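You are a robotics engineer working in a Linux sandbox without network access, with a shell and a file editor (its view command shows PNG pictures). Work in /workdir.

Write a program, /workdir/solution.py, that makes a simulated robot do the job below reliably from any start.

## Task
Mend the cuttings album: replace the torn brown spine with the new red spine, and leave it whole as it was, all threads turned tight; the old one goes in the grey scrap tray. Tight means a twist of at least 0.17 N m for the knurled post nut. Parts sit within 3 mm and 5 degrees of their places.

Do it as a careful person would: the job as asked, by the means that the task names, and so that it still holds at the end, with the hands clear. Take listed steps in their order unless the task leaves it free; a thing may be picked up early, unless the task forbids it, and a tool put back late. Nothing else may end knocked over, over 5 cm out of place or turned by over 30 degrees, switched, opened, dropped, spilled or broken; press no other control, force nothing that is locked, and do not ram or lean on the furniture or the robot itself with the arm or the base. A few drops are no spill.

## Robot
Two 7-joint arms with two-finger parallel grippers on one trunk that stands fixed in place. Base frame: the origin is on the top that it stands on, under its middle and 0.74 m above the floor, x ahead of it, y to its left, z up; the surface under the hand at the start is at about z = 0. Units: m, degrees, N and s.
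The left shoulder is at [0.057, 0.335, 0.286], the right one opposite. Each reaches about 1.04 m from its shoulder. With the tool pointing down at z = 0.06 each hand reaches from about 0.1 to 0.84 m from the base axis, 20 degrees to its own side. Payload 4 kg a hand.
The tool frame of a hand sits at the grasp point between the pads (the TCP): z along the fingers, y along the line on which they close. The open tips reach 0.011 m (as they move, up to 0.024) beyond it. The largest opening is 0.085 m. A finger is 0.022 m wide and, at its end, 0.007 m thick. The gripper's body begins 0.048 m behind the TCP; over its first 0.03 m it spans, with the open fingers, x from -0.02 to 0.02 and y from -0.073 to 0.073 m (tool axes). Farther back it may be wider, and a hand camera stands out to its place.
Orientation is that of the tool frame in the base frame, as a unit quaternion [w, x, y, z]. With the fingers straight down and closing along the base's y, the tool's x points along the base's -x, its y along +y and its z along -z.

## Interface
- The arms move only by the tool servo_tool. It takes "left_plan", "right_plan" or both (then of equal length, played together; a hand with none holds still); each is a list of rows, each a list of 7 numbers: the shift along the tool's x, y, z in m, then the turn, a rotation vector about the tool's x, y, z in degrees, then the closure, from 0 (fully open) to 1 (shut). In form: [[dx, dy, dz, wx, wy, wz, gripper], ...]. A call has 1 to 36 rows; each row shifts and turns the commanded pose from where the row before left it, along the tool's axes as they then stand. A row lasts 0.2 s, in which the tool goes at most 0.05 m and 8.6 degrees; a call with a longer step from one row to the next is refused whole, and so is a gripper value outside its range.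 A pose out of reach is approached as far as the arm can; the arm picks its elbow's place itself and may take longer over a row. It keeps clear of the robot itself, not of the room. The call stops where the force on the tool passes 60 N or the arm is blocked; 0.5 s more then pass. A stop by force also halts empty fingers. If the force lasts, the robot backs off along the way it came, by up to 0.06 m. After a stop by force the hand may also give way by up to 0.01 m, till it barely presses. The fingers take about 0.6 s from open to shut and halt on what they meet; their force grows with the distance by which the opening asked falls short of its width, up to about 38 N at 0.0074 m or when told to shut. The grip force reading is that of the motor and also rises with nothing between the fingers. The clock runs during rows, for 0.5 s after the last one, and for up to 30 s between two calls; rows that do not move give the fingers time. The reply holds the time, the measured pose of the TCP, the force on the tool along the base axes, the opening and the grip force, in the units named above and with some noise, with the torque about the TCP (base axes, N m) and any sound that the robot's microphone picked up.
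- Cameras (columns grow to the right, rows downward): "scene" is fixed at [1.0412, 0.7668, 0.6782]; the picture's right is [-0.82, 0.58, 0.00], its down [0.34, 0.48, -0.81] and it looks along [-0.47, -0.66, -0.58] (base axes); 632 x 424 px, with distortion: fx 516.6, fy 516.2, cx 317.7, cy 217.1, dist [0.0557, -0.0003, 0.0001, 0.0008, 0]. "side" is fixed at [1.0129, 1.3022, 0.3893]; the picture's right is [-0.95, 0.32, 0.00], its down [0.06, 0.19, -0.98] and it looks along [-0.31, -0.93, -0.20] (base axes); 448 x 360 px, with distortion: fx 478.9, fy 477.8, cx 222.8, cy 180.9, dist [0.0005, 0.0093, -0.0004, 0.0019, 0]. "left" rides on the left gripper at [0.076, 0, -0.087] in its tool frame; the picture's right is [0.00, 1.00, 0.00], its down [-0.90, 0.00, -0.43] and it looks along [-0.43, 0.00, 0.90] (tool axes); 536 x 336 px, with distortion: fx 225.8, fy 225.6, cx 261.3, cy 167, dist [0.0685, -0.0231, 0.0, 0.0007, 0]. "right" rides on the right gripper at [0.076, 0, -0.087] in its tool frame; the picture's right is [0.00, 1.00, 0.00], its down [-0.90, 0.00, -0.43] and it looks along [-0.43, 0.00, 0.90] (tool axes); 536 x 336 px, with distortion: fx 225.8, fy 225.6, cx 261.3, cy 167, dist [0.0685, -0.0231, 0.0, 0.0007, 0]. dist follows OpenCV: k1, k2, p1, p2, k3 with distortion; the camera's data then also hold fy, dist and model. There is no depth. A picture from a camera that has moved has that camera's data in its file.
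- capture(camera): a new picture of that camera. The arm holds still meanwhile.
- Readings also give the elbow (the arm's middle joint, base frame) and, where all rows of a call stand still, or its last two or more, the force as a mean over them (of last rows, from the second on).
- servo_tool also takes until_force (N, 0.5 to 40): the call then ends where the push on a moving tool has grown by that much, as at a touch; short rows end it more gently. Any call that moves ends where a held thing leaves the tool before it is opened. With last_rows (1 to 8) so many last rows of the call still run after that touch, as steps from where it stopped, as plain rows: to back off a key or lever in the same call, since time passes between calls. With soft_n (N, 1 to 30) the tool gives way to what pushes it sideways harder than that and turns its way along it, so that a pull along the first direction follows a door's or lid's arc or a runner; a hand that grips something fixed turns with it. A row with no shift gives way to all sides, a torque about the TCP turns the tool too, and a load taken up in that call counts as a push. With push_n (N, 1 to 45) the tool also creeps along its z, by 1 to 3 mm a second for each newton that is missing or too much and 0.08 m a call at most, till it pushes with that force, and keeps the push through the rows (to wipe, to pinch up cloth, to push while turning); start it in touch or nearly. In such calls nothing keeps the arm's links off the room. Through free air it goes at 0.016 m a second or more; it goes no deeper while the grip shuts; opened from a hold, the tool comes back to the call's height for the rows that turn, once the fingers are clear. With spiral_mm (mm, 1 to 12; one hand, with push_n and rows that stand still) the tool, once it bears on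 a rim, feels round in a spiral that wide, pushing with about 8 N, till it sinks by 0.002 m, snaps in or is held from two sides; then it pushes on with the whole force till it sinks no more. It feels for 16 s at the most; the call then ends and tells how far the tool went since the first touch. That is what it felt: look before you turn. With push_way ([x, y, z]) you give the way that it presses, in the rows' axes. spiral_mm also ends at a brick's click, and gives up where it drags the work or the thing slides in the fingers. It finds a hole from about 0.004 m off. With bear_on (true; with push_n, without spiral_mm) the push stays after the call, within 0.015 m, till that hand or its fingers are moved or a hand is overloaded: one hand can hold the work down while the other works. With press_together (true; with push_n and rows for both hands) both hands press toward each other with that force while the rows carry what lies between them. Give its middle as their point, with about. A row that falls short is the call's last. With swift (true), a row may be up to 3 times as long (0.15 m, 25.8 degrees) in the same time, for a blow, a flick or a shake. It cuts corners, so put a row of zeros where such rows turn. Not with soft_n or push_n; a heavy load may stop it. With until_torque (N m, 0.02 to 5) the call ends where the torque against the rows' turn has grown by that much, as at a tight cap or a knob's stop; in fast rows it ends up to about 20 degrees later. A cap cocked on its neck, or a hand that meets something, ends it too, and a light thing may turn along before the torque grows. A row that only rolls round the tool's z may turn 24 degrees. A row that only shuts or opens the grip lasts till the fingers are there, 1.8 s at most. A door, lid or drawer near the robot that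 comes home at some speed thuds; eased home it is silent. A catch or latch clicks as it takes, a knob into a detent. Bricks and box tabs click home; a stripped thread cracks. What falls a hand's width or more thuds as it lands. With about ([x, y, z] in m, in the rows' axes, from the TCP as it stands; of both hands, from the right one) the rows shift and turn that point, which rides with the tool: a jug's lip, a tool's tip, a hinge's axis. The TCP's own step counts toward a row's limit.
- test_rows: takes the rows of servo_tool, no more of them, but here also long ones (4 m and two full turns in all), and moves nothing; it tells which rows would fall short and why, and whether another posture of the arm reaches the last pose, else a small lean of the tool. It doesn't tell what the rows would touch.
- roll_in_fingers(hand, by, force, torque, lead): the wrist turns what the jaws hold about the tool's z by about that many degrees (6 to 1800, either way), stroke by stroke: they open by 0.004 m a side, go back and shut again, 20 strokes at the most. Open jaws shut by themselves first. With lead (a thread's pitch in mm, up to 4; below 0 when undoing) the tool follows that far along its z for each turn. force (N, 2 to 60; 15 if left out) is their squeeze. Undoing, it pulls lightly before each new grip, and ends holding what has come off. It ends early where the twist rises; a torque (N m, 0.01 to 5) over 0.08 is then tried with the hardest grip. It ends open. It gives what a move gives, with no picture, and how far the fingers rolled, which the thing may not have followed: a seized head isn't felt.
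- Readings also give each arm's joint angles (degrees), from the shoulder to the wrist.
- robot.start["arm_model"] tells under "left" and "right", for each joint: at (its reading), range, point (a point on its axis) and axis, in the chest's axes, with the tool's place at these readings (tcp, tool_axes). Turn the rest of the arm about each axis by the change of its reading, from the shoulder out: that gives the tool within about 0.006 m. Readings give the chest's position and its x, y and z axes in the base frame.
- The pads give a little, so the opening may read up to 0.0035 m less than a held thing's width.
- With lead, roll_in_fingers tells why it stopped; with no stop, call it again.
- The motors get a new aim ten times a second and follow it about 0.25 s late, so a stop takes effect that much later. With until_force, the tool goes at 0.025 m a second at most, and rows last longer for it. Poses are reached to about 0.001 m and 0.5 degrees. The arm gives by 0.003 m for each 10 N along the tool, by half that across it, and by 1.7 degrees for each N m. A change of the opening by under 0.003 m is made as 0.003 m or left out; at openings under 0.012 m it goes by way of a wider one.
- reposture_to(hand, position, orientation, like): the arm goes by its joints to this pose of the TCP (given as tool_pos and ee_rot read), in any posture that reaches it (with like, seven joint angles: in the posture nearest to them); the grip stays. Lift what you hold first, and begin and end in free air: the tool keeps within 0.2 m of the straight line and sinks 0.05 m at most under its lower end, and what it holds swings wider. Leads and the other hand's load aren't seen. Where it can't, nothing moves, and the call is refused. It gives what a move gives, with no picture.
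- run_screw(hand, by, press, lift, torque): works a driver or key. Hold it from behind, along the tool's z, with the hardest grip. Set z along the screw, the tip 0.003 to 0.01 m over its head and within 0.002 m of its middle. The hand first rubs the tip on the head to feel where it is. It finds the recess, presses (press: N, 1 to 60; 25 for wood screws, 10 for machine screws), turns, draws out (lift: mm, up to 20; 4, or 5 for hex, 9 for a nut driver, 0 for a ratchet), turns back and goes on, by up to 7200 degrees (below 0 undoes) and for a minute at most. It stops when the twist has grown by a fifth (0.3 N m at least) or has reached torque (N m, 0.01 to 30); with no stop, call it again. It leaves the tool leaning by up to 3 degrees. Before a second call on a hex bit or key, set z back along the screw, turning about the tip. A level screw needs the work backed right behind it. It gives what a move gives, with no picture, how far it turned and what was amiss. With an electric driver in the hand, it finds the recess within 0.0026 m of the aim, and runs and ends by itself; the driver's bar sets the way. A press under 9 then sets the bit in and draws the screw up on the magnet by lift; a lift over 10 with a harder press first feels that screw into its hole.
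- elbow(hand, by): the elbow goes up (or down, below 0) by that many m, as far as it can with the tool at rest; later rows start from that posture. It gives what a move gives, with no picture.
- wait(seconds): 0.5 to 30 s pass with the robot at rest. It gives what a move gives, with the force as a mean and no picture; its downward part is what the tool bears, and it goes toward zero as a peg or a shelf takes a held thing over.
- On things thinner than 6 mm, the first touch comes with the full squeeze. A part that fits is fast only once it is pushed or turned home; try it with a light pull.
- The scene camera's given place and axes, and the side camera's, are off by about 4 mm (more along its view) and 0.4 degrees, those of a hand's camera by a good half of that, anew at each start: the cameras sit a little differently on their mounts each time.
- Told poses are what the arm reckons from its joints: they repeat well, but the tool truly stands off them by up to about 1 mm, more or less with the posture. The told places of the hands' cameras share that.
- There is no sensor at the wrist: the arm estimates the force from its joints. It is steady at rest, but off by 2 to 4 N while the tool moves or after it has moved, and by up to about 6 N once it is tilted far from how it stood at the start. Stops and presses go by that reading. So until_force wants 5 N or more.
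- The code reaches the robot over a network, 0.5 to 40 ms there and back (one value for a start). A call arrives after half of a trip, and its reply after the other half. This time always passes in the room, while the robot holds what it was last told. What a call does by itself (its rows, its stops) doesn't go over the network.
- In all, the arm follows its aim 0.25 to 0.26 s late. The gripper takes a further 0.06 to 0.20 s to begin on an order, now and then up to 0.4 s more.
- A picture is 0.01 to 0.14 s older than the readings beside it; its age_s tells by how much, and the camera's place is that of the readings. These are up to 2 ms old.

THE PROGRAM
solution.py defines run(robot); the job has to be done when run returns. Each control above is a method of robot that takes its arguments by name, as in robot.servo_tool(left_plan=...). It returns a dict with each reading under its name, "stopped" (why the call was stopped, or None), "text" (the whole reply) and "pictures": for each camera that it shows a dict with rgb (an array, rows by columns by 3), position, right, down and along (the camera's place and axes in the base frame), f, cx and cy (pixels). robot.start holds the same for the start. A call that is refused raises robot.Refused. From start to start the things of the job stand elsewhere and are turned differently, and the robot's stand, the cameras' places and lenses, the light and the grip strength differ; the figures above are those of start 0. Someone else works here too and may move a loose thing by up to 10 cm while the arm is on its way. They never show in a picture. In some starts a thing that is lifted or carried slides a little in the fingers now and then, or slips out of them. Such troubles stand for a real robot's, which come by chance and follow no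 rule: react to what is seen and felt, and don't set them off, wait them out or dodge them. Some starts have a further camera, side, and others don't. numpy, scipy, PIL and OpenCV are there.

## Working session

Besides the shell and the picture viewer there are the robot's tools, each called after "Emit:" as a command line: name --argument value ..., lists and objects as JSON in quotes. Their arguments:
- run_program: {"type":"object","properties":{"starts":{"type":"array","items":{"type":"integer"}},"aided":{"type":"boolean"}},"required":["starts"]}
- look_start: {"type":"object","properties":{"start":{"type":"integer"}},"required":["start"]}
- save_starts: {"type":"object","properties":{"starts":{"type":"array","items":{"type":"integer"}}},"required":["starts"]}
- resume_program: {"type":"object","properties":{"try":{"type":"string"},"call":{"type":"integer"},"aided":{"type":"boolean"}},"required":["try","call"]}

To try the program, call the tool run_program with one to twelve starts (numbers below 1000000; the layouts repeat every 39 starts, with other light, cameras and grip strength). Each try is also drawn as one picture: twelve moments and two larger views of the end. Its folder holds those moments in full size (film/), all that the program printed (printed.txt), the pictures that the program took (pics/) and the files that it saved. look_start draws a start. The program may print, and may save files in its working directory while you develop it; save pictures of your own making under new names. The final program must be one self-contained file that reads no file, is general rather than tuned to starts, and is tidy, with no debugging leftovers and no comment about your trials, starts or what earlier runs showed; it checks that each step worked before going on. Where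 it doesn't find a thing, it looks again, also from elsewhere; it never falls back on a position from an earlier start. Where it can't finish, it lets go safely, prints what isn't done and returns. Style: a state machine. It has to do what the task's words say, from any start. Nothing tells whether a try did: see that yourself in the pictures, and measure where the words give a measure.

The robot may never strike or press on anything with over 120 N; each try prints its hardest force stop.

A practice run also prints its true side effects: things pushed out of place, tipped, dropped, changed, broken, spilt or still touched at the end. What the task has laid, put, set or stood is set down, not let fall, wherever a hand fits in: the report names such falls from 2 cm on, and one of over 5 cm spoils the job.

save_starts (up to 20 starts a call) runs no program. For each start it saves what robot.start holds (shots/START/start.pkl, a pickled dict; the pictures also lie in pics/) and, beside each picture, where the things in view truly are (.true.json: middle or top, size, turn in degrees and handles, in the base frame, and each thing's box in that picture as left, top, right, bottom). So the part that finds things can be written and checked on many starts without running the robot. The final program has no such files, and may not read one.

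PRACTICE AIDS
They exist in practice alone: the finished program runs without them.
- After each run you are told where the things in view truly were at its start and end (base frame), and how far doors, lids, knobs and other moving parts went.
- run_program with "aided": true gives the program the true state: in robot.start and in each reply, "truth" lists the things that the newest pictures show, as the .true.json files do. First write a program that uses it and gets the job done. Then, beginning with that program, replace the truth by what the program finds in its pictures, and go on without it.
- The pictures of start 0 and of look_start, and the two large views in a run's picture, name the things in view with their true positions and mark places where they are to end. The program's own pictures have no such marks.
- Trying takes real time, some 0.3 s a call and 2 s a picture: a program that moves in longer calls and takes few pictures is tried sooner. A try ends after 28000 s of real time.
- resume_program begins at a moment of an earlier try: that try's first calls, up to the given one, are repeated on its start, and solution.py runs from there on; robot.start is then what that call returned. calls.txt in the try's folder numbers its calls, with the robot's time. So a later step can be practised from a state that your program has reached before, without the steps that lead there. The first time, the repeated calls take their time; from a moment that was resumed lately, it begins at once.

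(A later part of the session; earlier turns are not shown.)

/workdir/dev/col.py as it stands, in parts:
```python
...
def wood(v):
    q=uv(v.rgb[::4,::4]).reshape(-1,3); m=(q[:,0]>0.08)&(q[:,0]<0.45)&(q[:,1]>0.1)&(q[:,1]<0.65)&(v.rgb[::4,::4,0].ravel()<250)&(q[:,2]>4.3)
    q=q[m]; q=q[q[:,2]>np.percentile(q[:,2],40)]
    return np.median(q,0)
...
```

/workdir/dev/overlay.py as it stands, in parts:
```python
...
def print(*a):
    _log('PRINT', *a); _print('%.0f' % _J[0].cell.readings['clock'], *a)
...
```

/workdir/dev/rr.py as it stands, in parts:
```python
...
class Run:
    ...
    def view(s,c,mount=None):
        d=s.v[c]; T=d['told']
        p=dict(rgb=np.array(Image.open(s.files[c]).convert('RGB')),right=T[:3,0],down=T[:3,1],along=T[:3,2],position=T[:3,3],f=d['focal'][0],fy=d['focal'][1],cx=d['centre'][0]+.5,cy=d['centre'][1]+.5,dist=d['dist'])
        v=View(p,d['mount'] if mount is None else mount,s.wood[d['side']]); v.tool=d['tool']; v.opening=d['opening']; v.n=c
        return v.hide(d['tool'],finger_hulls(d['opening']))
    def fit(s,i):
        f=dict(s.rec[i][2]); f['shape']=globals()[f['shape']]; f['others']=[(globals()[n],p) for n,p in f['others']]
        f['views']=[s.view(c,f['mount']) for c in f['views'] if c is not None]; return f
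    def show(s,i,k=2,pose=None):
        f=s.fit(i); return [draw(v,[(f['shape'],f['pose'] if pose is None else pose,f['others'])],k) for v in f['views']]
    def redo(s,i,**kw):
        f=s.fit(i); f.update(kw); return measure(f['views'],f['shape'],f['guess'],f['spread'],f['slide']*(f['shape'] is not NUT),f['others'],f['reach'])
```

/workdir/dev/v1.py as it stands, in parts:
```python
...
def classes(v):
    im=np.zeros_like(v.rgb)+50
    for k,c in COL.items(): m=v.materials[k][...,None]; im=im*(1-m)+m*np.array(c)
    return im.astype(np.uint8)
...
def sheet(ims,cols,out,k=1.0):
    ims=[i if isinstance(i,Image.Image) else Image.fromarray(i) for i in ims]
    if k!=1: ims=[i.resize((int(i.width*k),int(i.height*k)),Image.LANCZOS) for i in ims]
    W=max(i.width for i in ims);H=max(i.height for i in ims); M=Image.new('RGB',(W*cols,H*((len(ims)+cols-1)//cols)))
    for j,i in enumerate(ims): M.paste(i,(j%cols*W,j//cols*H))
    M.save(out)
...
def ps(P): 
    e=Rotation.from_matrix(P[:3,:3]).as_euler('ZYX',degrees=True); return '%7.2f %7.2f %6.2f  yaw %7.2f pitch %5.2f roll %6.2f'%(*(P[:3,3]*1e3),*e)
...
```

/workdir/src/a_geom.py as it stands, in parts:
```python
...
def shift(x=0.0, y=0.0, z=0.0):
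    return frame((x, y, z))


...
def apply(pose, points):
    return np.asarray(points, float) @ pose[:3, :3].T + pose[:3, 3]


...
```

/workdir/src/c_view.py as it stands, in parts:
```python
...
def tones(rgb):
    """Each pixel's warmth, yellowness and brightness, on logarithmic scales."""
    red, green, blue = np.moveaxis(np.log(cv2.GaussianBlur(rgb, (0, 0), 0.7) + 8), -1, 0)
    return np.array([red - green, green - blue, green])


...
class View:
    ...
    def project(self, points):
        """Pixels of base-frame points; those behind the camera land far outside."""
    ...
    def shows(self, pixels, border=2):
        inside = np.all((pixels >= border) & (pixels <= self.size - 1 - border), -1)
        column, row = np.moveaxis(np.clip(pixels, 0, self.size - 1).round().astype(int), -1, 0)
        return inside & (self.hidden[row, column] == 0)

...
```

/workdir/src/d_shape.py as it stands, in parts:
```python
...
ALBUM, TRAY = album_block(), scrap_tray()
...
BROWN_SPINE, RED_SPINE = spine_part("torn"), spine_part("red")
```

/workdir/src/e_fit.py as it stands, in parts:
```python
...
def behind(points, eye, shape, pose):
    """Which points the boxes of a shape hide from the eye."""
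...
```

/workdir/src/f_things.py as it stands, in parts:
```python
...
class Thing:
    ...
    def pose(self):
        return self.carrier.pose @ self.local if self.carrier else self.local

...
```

View /workdir/tmp/t2.png

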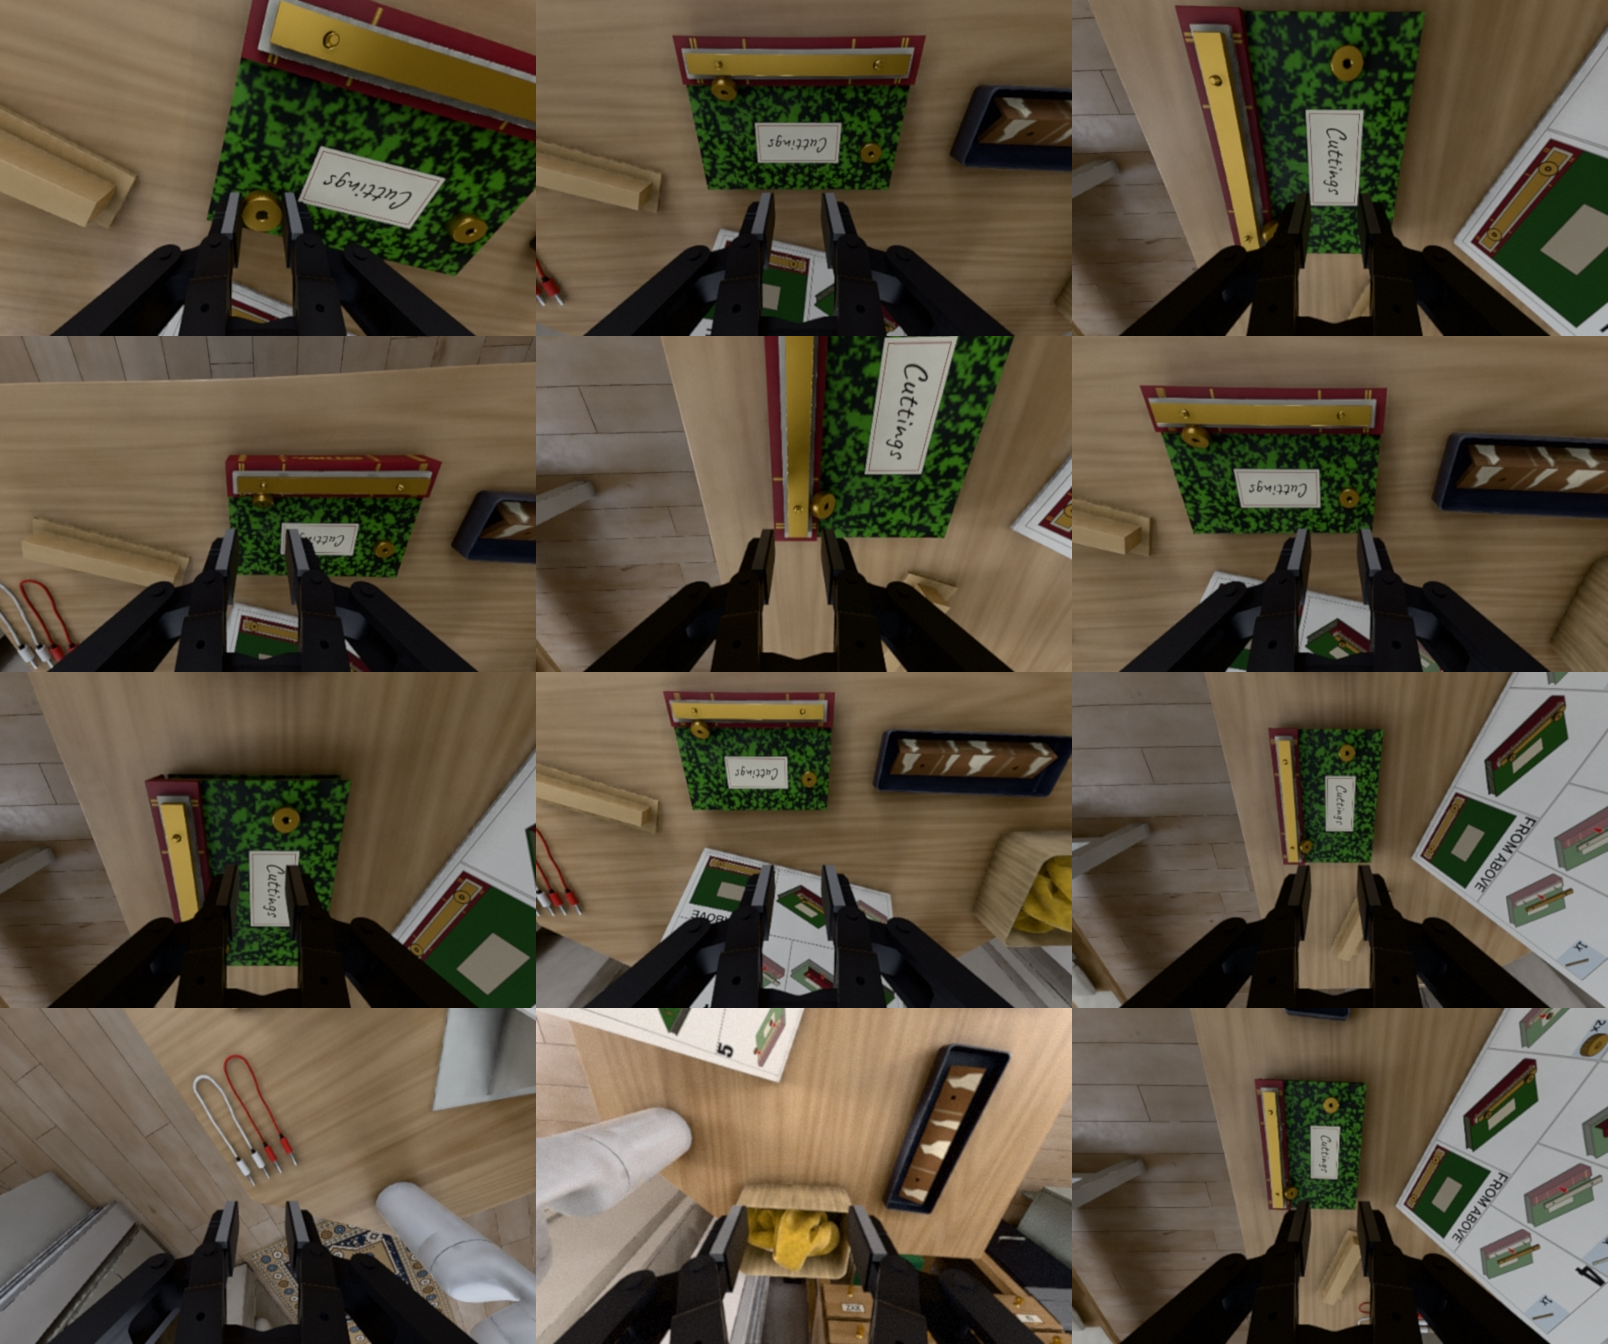

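View /workdir/tmp/t3.png

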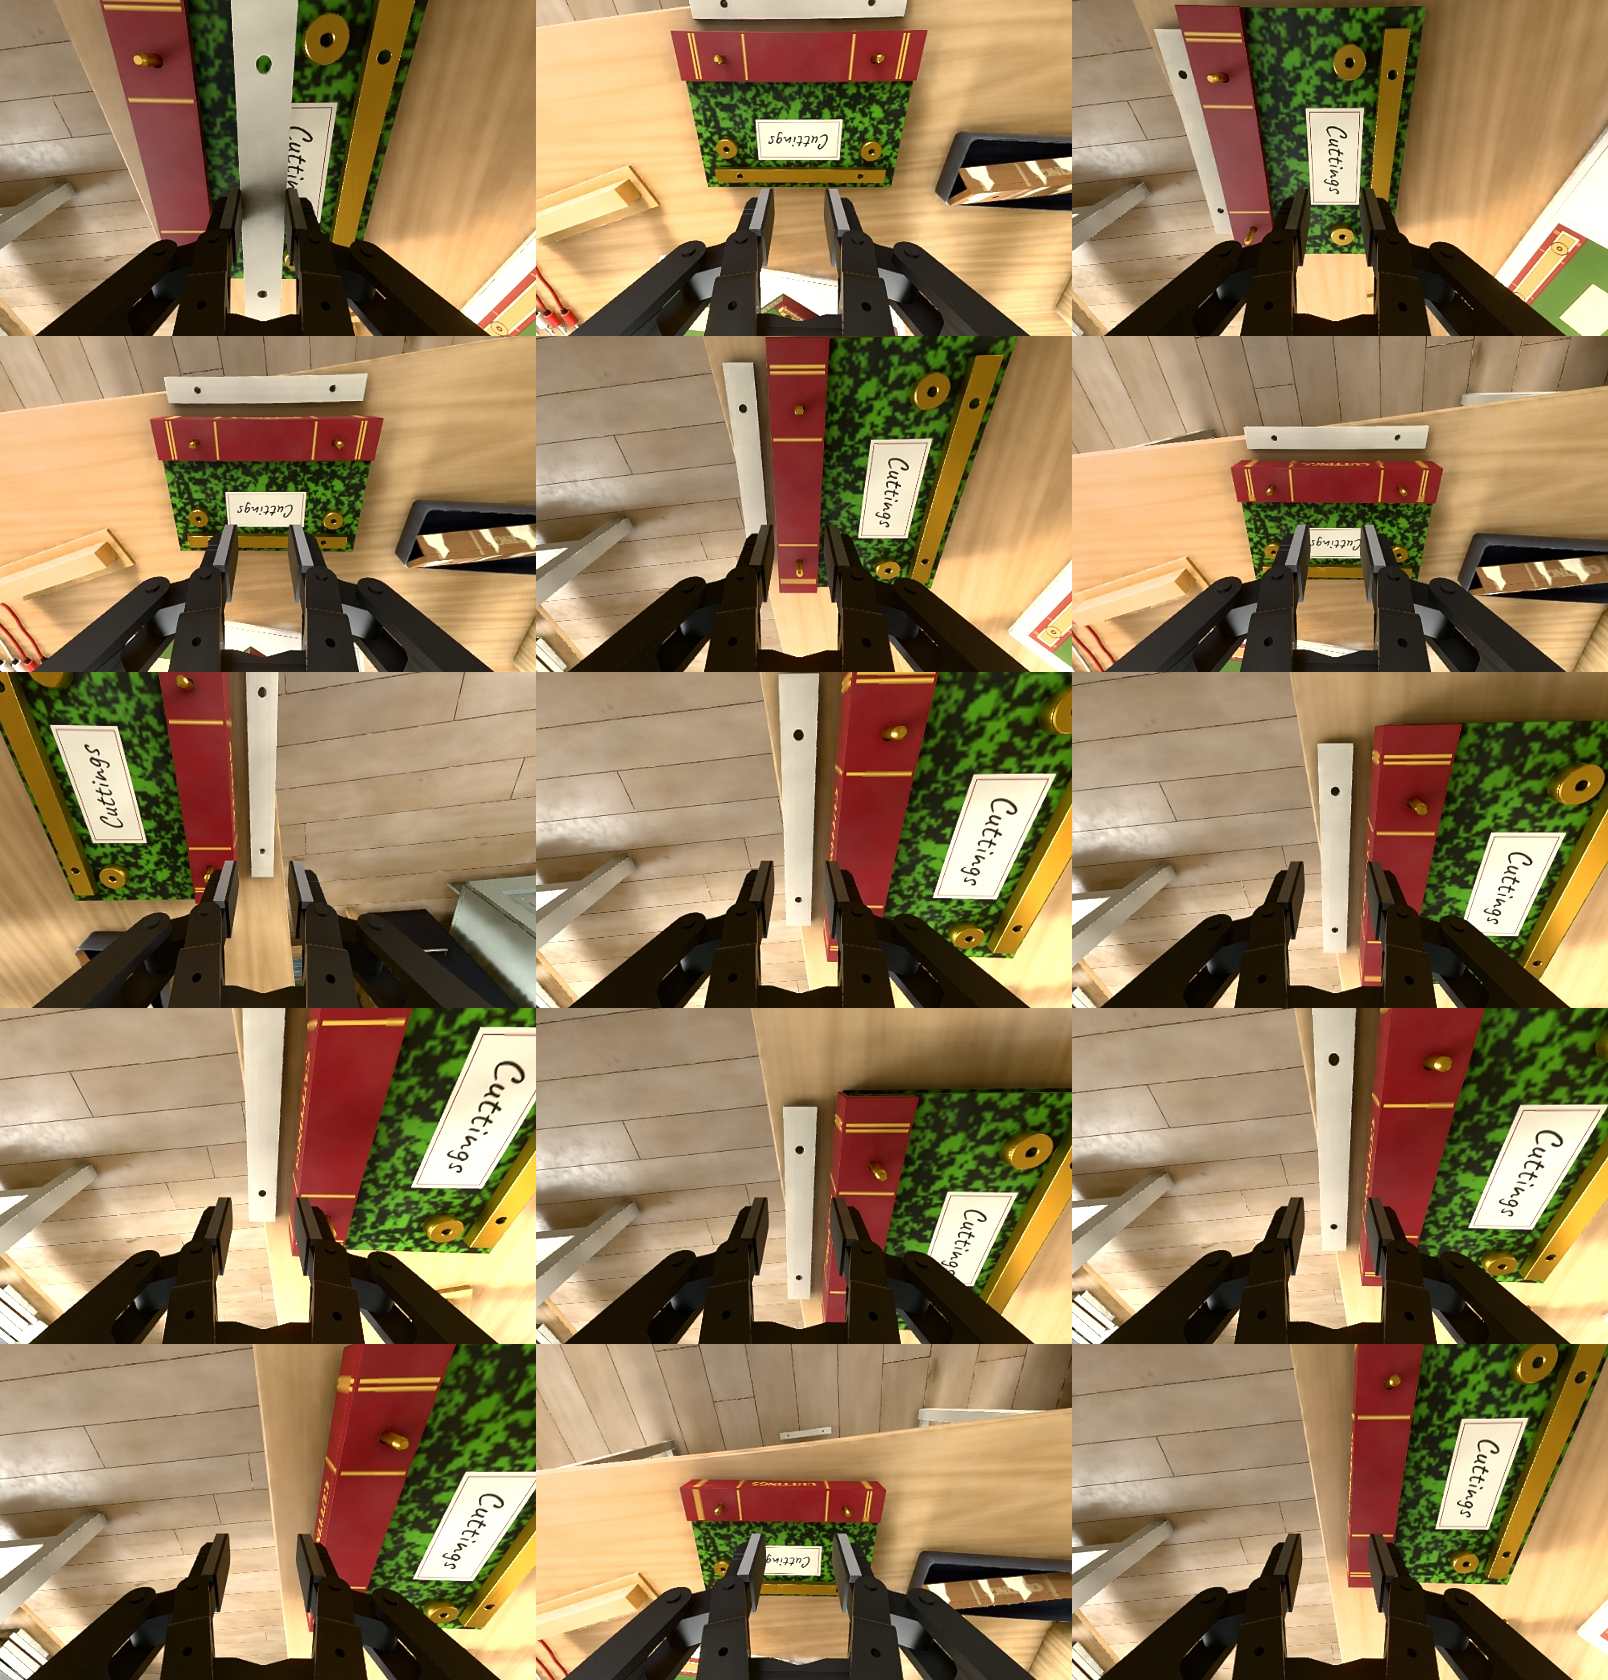

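```bash
cd /workdir; grep -a " #615 \| #433 " runs/052_start2051/log.txt | head -12 | cut -c1-150; cat dev/drop.py; cat dev/mkresume.py; cat dev/resume.py | head -60
```

```text
 929.2 #433    fit316 album loose 1.00 d -0.3 -0.0 0.2 y0.1 p0.0 r0.0
 929.2 #433   identify album True loose 685.6 -107.2 0.0 y83.2 p0.0 r0.0 cpu46
1189.5 #615    fit591 album loose 0.20 d -0.1 0.1 0.1 y0.1 p0.0 r0.0
1189.5 #615    fit592 album loose 0.19 d 13.7 0.1 -0.0 y-0.7 p0.0 r0.0
1189.5 #615    fit593 album loose 0.11 d 13.8 -3.2 0.0 y-0.7 p0.0 r0.0
1189.5 #615    fit594 album loose 0.15 d 13.7 6.6 0.1 y-0.7 p0.0 r0.0
1189.5 #615    fit595 album loose 0.09 d 13.9 -4.9 0.0 y-0.7 p0.0 r0.0
1189.5 #615    fit596 album loose 0.13 d 13.4 -0.5 0.1 y-0.7 p0.0 r0.0
1189.5 #615    fit597 album loose 0.07 d 14.4 1.1 0.0 y-0.5 p0.0 r0.0
1189.5 #615    fit598 album loose 0.20 d 12.1 -8.5 0.1 y0.9 p0.0 r0.0
1189.5 #615    fit599 album loose 0.07 d 17.9 0.4 0.0 y-0.7 p0.0 r0.0
1189.5 #615    fit600 album loose 0.24 d 5.9 2.2 -0.0 y-1.3 p0.0 r0.0


# ================================================================ dev: practise recovery by letting parts go at random
_RNG = [None]; _MODE = [None]; _DROPS = collections.Counter()
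def _lifting(self, part, grasp):
    if _RNG[0] is None: _RNG[0] = np.random.default_rng(int(abs(self.album.pose[:3].sum()) * 1e7))
    r = _RNG[0]; _MODE[0] = None
    if sum(_DROPS.values()) < 7 and _DROPS[part] < 2 and r.random() < (0.6 if part.shape.height > 0.02 else 0.42):
        _MODE[0] = r.choice(['hoist', 'carry', 'end'], p=[.1, .78, .12])
_wrap(Hands, 'lift', before=_lifting)
_play = Arm.play
def _dropping(self, poses, **o):
    r, m = _RNG[0], _MODE[0]
    if self.load and m and len(poses) > 2:
        way = poses[-1][:3, 3] - self.pose[:3, 3]; k = None
        if m == 'hoist' and o and way[2] > 0: k = r.integers(len(poses) // 2, len(poses))
        if m == 'carry' and not o and np.hypot(*way[:2]) > 0.015 and r.random() < 0.6: k = r.integers(1, len(poses))
        if m != 'hoist' and o and way[2] < 0 and self.load.shape is not NUT: k = 1
        if k is not None:
            _MODE[0] = None; part, asked = self.load, self.asked; _DROPS[part] += 1
            _play(self, list(poses[:k]), **o)
            _log('  DROP', part.name, m, 'in album frame', _ps(inverse(_J[0].eyes.album.pose) @ part.pose))
            self.load = None; self.asked = self.opening + 0.007; _play(self, [self.pose]); _play(self, [self.pose])
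            self.asked = asked; self.load = part; _play(self, [self.pose])
            return _play(self, list(poses[k:]), **o)
    return _play(self, poses, **o)
Arm.play = _dropping
"""usage: mkresume.py RUN CALL STATE side 'python lines setting part states'  -> dev/resume.py"""
exec(open('/workdir/dev/rr.py').read())
name,call,state,side,extra=sys.argv[1:6]; call=int(call)
R=Run(name); st=start(0)
mounts={s:[d['mount'] for c,d in R.v.items() if d['side']==s][-1].tolist() for s in('left','right')}
alb=[d['pose'] for k,c,d in R.rec if k=='fit' and d['shape']=='ALBUM' and c<=call and d['score']>.6][-1]
model=json.loads(json.dumps(st['arm_model'],default=lambda a:a.tolist()))
open('/workdir/dev/resume.py','w').write(f'''

# ================================================================ dev: go on from a moment of an earlier try
def run(robot):
    start = dict(robot.start); start.setdefault("arm_model", {model!r})
    start["pictures"] = {{s: robot.capture(camera=s)["pictures"][s] for s in ("left", "right")}}
    for k in ("chest position", "chest axes"): start.setdefault(k, {dict((k,np.array(st[k]).tolist()) for k in("chest position","chest axes"))!r}[k])
    class Proxy:
        def __getattr__(s, k): return start if k == "start" else getattr(robot, k)
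    _J[0] = job = Job(Proxy()); e = job.eyes
    for a in job.cell.arms:
        a.mount = np.array({mounts!r}[a.side]); a.wood = np.array({dict((k,v.tolist()) for k,v in R.wood.items())!r}[a.side]); a.asked = min(a.opening, FULL_OPENING)
        if a.side == {side!r}: e.arm = a
    e.album.put(at_height(np.array({alb.tolist()!r}), 0), None, "loose"); e.work_area = e.album.pose[:2, 3]
    def parked(*ps):
        for p in ps: p.put(e.album.pose @ p.park, e.album, "park")
    def seated(*ps):
        for p in ps: p.put(e.album.pose @ p.seat, e.album, "seat")
    {extra}
    job.failed = State.{state}; job.survey = lambda: State.RECOVER
    try: job.run()
    except Exception: _log(traceback.format_exc()); _print(traceback.format_exc()[-600:])
    _log('END'); _dump()
''')


# ================================================================ dev: go on from a moment of an earlier try
def run(robot):
    start = dict(robot.start); start.setdefault("arm_model", {'left': {'at': [-30.99, 27.71, -62.28, 87.24, 24.69, 80.01, 147.1], 'range': [[-175.0, 175.0], [-126.0, 126.0], [-175.0, 175.0], [2.0, 145.0], [-175.0, 175.0], [-117.0, 117.0], [-175.0, 175.0]], 'point': [[0.06, 0.33, -0.1283], [0.0572, 0.3346, 0.0], [0.1378, 0.3904, 0.1863], [0.2189, 0.4357, 0.3752], [0.3886, 0.3192, 0.3416], [0.4761, 0.2624, 0.3233], [0.476, 0.2622, 0.1558]], 'axis': [[0.0, 0.0, -1.0], [-0.5149, 0.8572, 0.0], [0.3986, 0.2394, 0.8853], [0.4322, 0.8023, -0.4116], [0.8271, -0.5346, -0.1735], [0.5428, 0.8399, -0.0002], [-0.0001, -0.0002, -1.0]], 'slides': [False, False, False, False, False, False, False], 'tcp': [0.476, 0.2622, 0.0137], 'tool_axes': [[-1.0, -0.0005, 0.0001], [-0.0005, 1.0, -0.0002], [-0.0001, -0.0002, -1.0]]}, 'right': {'at': [-0.48, 20.88, -38.45, 87.81, 13.23, 75.88, 140.61], 'range':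 [[-175.0, 175.0], [-126.0, 126.0], [-175.0, 175.0], [2.0, 145.0], [-175.0, 175.0], [-117.0, 117.0], [-175.0, 175.0]], 'point': [[0.06, -0.33, -0.1283], [0.06, -0.3354, 0.0], [0.1349, -0.3424, 0.1966], [0.2062, -0.338, 0.3946], [0.3589, -0.2048, 0.3453], [0.4382, -0.1395, 0.3196], [0.4382, -0.1393, 0.1521]], 'axis': [[0.0, 0.0, 1.0], [0.0084, 1.0, 0.0], [-0.3564, 0.003, -0.9343], [-0.5744, 0.788, 0.2216], [-0.75, -0.6151, 0.2431], [-0.6342, 0.7732, -0.0003], [-0.0008, -0.0003, 1.0]], 'slides': [False, False, False, False, False, False, False], 'tcp': [0.4383, -0.1392, 0.0101], 'tool_axes': [[-1.0, 0.0005, -0.0008], [0.0005, 1.0, 0.0003], [0.0008, 0.0003, -1.0]]}})
    start["pictures"] = {s: robot.capture(camera=s)["pictures"][s] for s in ("left", "right")}
    for k in ("chest position", "chest axes"): start.setdefault(k, {'chest position': [-0.0001, -0.0001, 0.2858], 'chest axes': [[1.0, 0.0004, 0.0], [-0.0004, 1.0, 0.0], [0.0, 0.0, 1.0]]}[k])
    class Proxy:
        def __getattr__(s, k): return start if k == "start" else getattr(robot, k)
    _J[0] = job = Job(Proxy()); e = job.eyes
    for a in job.cell.arms:
        a.mount = np.array({'left': [[0.9999992319599773, 3.905290564156474e-05, -0.0012387712969437247, -0.0018811578482464061], [-4.522843741441068e-05, 0.9999875709401599, -0.0049855711395006075, -0.001495239332082609], [0.001238561199141866, 0.004985623338072512, 0.9999868046759851, 0.0001818260027167482], [0.0, 0.0, 0.0, 1.0]], 'right': [[0.999999056704818, 0.0010938357790181241, -0.0008307302586039144, 0.0028292326117198975], [-0.0010926805286563602, 0.9999984372133515, 0.0013898273695000176, -0.0006057680599883475], [0.0008322492032531904, -0.001388918335704405, 0.9999986891327011, -0.0011646477811966488], [0.0, 0.0, 0.0, 1.0]]}[a.side]); a.wood = np.array({'left':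 [0.245159854888916, 0.4016375350952148, 5.06097412109375], 'right': [0.2529575729370117, 0.3825948047637939, 5.103489875793457]}[a.side]); a.asked = min(a.opening, FULL_OPENING)
        if a.side == 'left': e.arm = a
    e.album.put(at_height(np.array([[-0.461199927459314, -0.8872962452932639, 0.0, 0.6300851212127508], [0.8872962452932631, -0.4611999274593137, 0.0, -0.044764906633654025], [0.0, 0.0, 1.0, -0.0001569071812403635], [0.0, 0.0, 0.0, 1.0]]), 0), None, "loose"); e.work_area = e.album.pose[:2, 3]
    def parked(*ps):
        for p in ps: p.put(e.album.pose @ p.park, e.album, "park")
    def seated(*ps):
        for p in ps: p.put(e.album.pose @ p.seat, e.album, "seat")
    parked(*e.nuts, e.bar, e.strip); e.old.put(shift(.53,-.42,.018) @ spin(Z, 93), None, "tray"); e.tray.put(shift(.519,-.421) @ spin(Z, 92), None, "loose"); e.new.put(shift(.576,.262,.041) @ spin(Z, 96), None, "lost"); job.fit_strip = lambda: State.DONE
    job.failed = State.FIT_SPINE; job.survey = lambda: State.RECOVER
    try: job.run()
    except Exception: _log(traceback.format_exc()); _print(traceback.format_exc()[-600:])
    _log('END'); _dump()
```

```bash
cd /workdir; cat > tmp/t2.py <<'E'
exec(open('/workdir/dev/rr.py').read())
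R=Run('052_start2051')
f=R.fit(591); print([(n,ps(p)) for n,p in R.rec[591][2]['others']])
print(R.redo(591)[1], R.redo(591,others=[])[1])
for i in range(len(f['others'])): print(i, R.redo(591,others=f['others'][:i]+f['others'][i+1:])[1])
sheet(R.show(591,1)+[classes(v) for v in f['views']],2,'tmp/t2.png')
E
python tmp/t2.py
```

```text
[('TRAY', ' 507.62 -429.67   0.00  yaw   80.46 pitch  0.00 roll   0.00'), ('NUT', ' 602.43  -11.57  41.99  yaw   83.19 pitch  0.00 roll   0.00'), ('NUT', ' 579.65 -180.28  42.05  yaw   83.19 pitch  0.00 roll   0.00'), ('BAR', ' 556.03  -92.58  40.30  yaw   83.09 pitch  0.00 roll   0.00'), ('BROWN_SPINE', ' 494.84 -404.50  32.96  yaw   87.54 pitch -4.95 roll -38.48'), ('RED_SPINE', ' 685.56 -107.21  40.00  yaw   83.19 pitch  0.00 roll   0.00')]
0.195738446693802 0.15586999165017515
0 0.195738446693802
1 0.195738446693802
2 0.195738446693802
3 0.195738446693802
4 0.195738446693802
5 0.15586999165017515
```

View /workdir/tmp/t2.png

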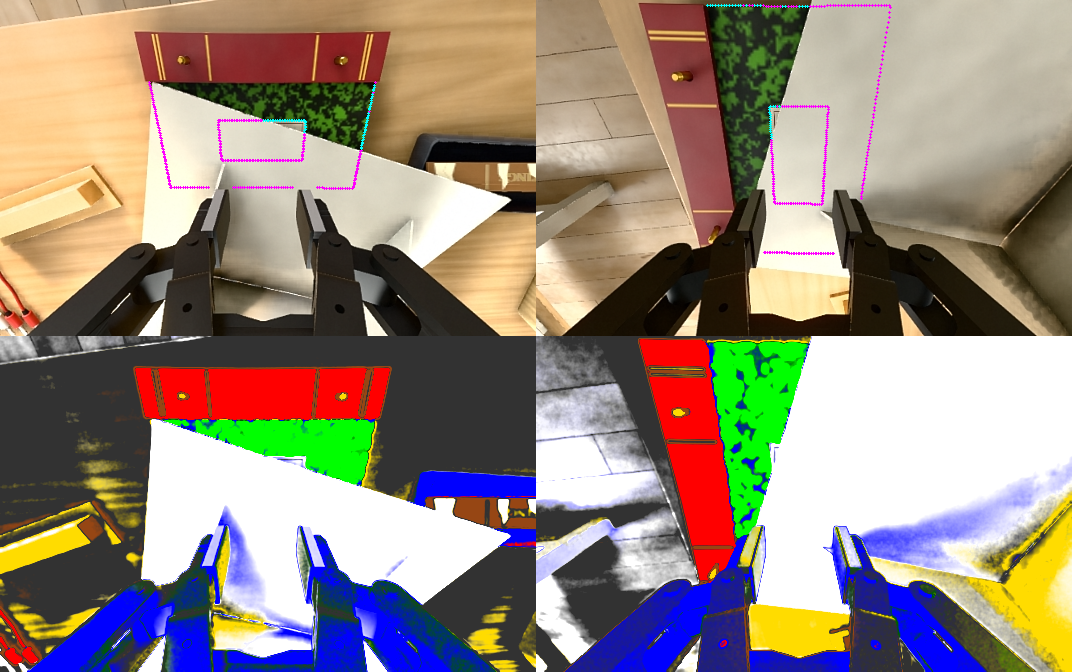

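```bash
cd /workdir; cat > tmp/t4.py <<'E'
exec(open('/workdir/dev/rr.py').read())
names=sorted(os.path.basename(d) for d in glob.glob('runs/052_*')+glob.glob('runs/043_*'))
out=[]
for n in names:
    try: R=Run(n)
    except Exception as ex: print(n,ex); continue
    A=[d['pose'] for k,c,d in R.rec if k=='fit' and d['shape']=='ALBUM' and d['score']>.8][0]
    rows=[]; ims=[]
    for c in list(R.v)[2:60:3]:
        if c not in R.files: continue
        v=R.view(c); T=tones(v.rgb)-v.wood[:,None,None]
        for tag,P in (('floor',np.array([(x,y,0) for x in np.arange(.78,.83,.01) for y in np.arange(-.3,.3,.01)])),('table',apply(A,[(x,y,0) for x in np.arange(-.1,.1,.01) for y in np.arange(-.09,-.045,.005)]))):
            if tag=='table': P=P[P[:,0]<0.69]
            if not len(P): continue
            px=v.project(P); ok=v.shows(px)
            if tag=='table': ok&=~behind(P,v.pose[:3,3],ALBUM,A)&~behind(P,v.pose[:3,3],RED_SPINE,A@shift(z=.04))
            if ok.sum()>15:
                u=px[ok].round().astype(int); rows.append((tag,*np.median(T[:,u[:,1],u[:,0]],1)))
    s=n[4:]
    for tag in('table','floor'):
        a=np.array([r[1:] for r in rows if r[0]==tag])
        if len(a): s+=' | %s n%2d warm %.2f..%.2f yel %.2f..%.2f sum %.2f..%.2f'%(tag,len(a),a[:,0].min(),a[:,0].max(),a[:,1].min(),a[:,1].max(),a[:,:2].sum(1).min(),a[:,:2].sum(1).max())
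    print(s)
E
python tmp/t4.py
```

```text
start243 | table n17 warm -0.02..0.03 yel -0.05..0.07 sum -0.07..0.09 | floor n11 warm -0.07..0.01 yel -0.12..0.02 sum -0.19..0.03
start244 | table n19 warm -0.04..0.03 yel -0.10..0.06 sum -0.14..0.09 | floor n 8 warm -0.11..0.03 yel -0.21..0.04 sum -0.32..0.07
start245 | floor n15 warm -0.09..0.04 yel -0.18..0.02 sum -0.27..0.06
start246 | table n14 warm -0.03..0.02 yel -0.08..0.05 sum -0.11..0.07 | floor n13 warm -0.11..-0.03 yel -0.18..-0.08 sum -0.29..-0.12
start247 | table n12 warm -0.02..0.02 yel -0.06..0.03 sum -0.08..0.05 | floor n15 warm -0.11..-0.04 yel -0.16..-0.08 sum -0.27..-0.13
start248 | table n16 warm -0.14..0.07 yel -0.05..0.49 sum -0.15..0.56 | floor n 5 warm -0.07..-0.00 yel -0.12..-0.04 sum -0.18..-0.04
start249 | table n17 warm -0.05..0.03 yel -0.06..0.08 sum -0.12..0.11 | floor n 6 warm -0.17..-0.03 yel -0.15..-0.07 sum -0.32..-0.10
start250 | table n18 warm -0.02..0.02 yel -0.05..0.04 sum -0.07..0.06 | floor n14 warm -0.12..0.01 yel -0.19..0.00 sum -0.31..0.01
start251 | table n18 warm -0.03..0.05 yel -0.08..0.10 sum -0.11..0.15 | floor n12 warm -0.12..0.02 yel -0.22..-0.02 sum -0.34..-0.01
start252 | floor n17 warm -0.06..0.00 yel -0.12..-0.02 sum -0.17..-0.01
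start253 | table n18 warm -0.04..0.03 yel -0.08..0.05 sum -0.13..0.08 | floor n 4 warm -0.09..-0.04 yel -0.16..-0.09 sum -0.25..-0.14
start254 | table n16 warm -0.03..1.07 yel -0.23..-0.04 sum -0.12..0.84 | floor n13 warm -0.06..0.08 yel -0.13..-0.03 sum -0.19..0.02
start2029 | table n17 warm -0.04..0.03 yel -0.09..0.04 sum -0.12..0.07 | floor n 6 warm -0.10..0.00 yel -0.21..-0.02 sum -0.31..-0.02
start2033 | table n19 warm -0.07..0.02 yel -0.14..0.04 sum -0.21..0.06 | floor n11 warm -0.17..-0.02 yel -0.19..-0.04 sum -0.32..-0.06
start2037 | table n18 warm -0.10..0.02 yel -0.10..0.05 sum -0.18..0.07 | floor n13 warm -0.16..-0.01 yel -0.20..-0.07 sum -0.35..-0.08
start2042 | table n17 warm -0.02..0.07 yel -0.08..0.43 sum -0.10..0.50 | floor n10 warm -0.08..0.04 yel -0.15..-0.06 sum -0.23..-0.02
start2047 | table n19 warm -0.04..0.04 yel -0.10..0.07 sum -0.14..0.12 | floor n 6 warm -0.17..-0.03 yel -0.19..-0.11 sum -0.34..-0.14
start2051 | floor n12 warm -0.06..-0.04 yel -0.13..-0.05 sum -0.19..-0.10
start2055 | table n16 warm -0.03..0.01 yel -0.07..0.04 sum -0.08..0.05 | floor n10 warm -0.07..-0.01 yel -0.10..-0.00 sum -0.17..-0.01
start2059 | table n17 warm -0.03..0.02 yel -0.07..0.03 sum -0.10..0.05 | floor n14 warm -0.04..0.05 yel -0.11..0.03 sum -0.15..0.09
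start2061 | table n18 warm -0.01..0.03 yel -0.04..0.08 sum -0.05..0.11 | floor n12 warm -0.09..0.07 yel -0.12..0.07 sum -0.21..0.11
start2062 | table n 9 warm 0.01..0.04 yel -0.02..0.09 sum -0.01..0.14 | floor n17 warm -0.04..0.10 yel -0.10..0.16 sum -0.14..0.26
start2098 | table n17 warm -0.05..0.01 yel -0.11..0.02 sum -0.15..0.04 | floor n13 warm -0.05..-0.00 yel -0.13..-0.02 sum -0.18..-0.02
start2101 | table n10 warm -0.03..0.03 yel -0.08..0.04 sum -0.10..0.07 | floor n15 warm -0.06..0.04 yel -0.13..0.02 sum -0.18..0.06
```

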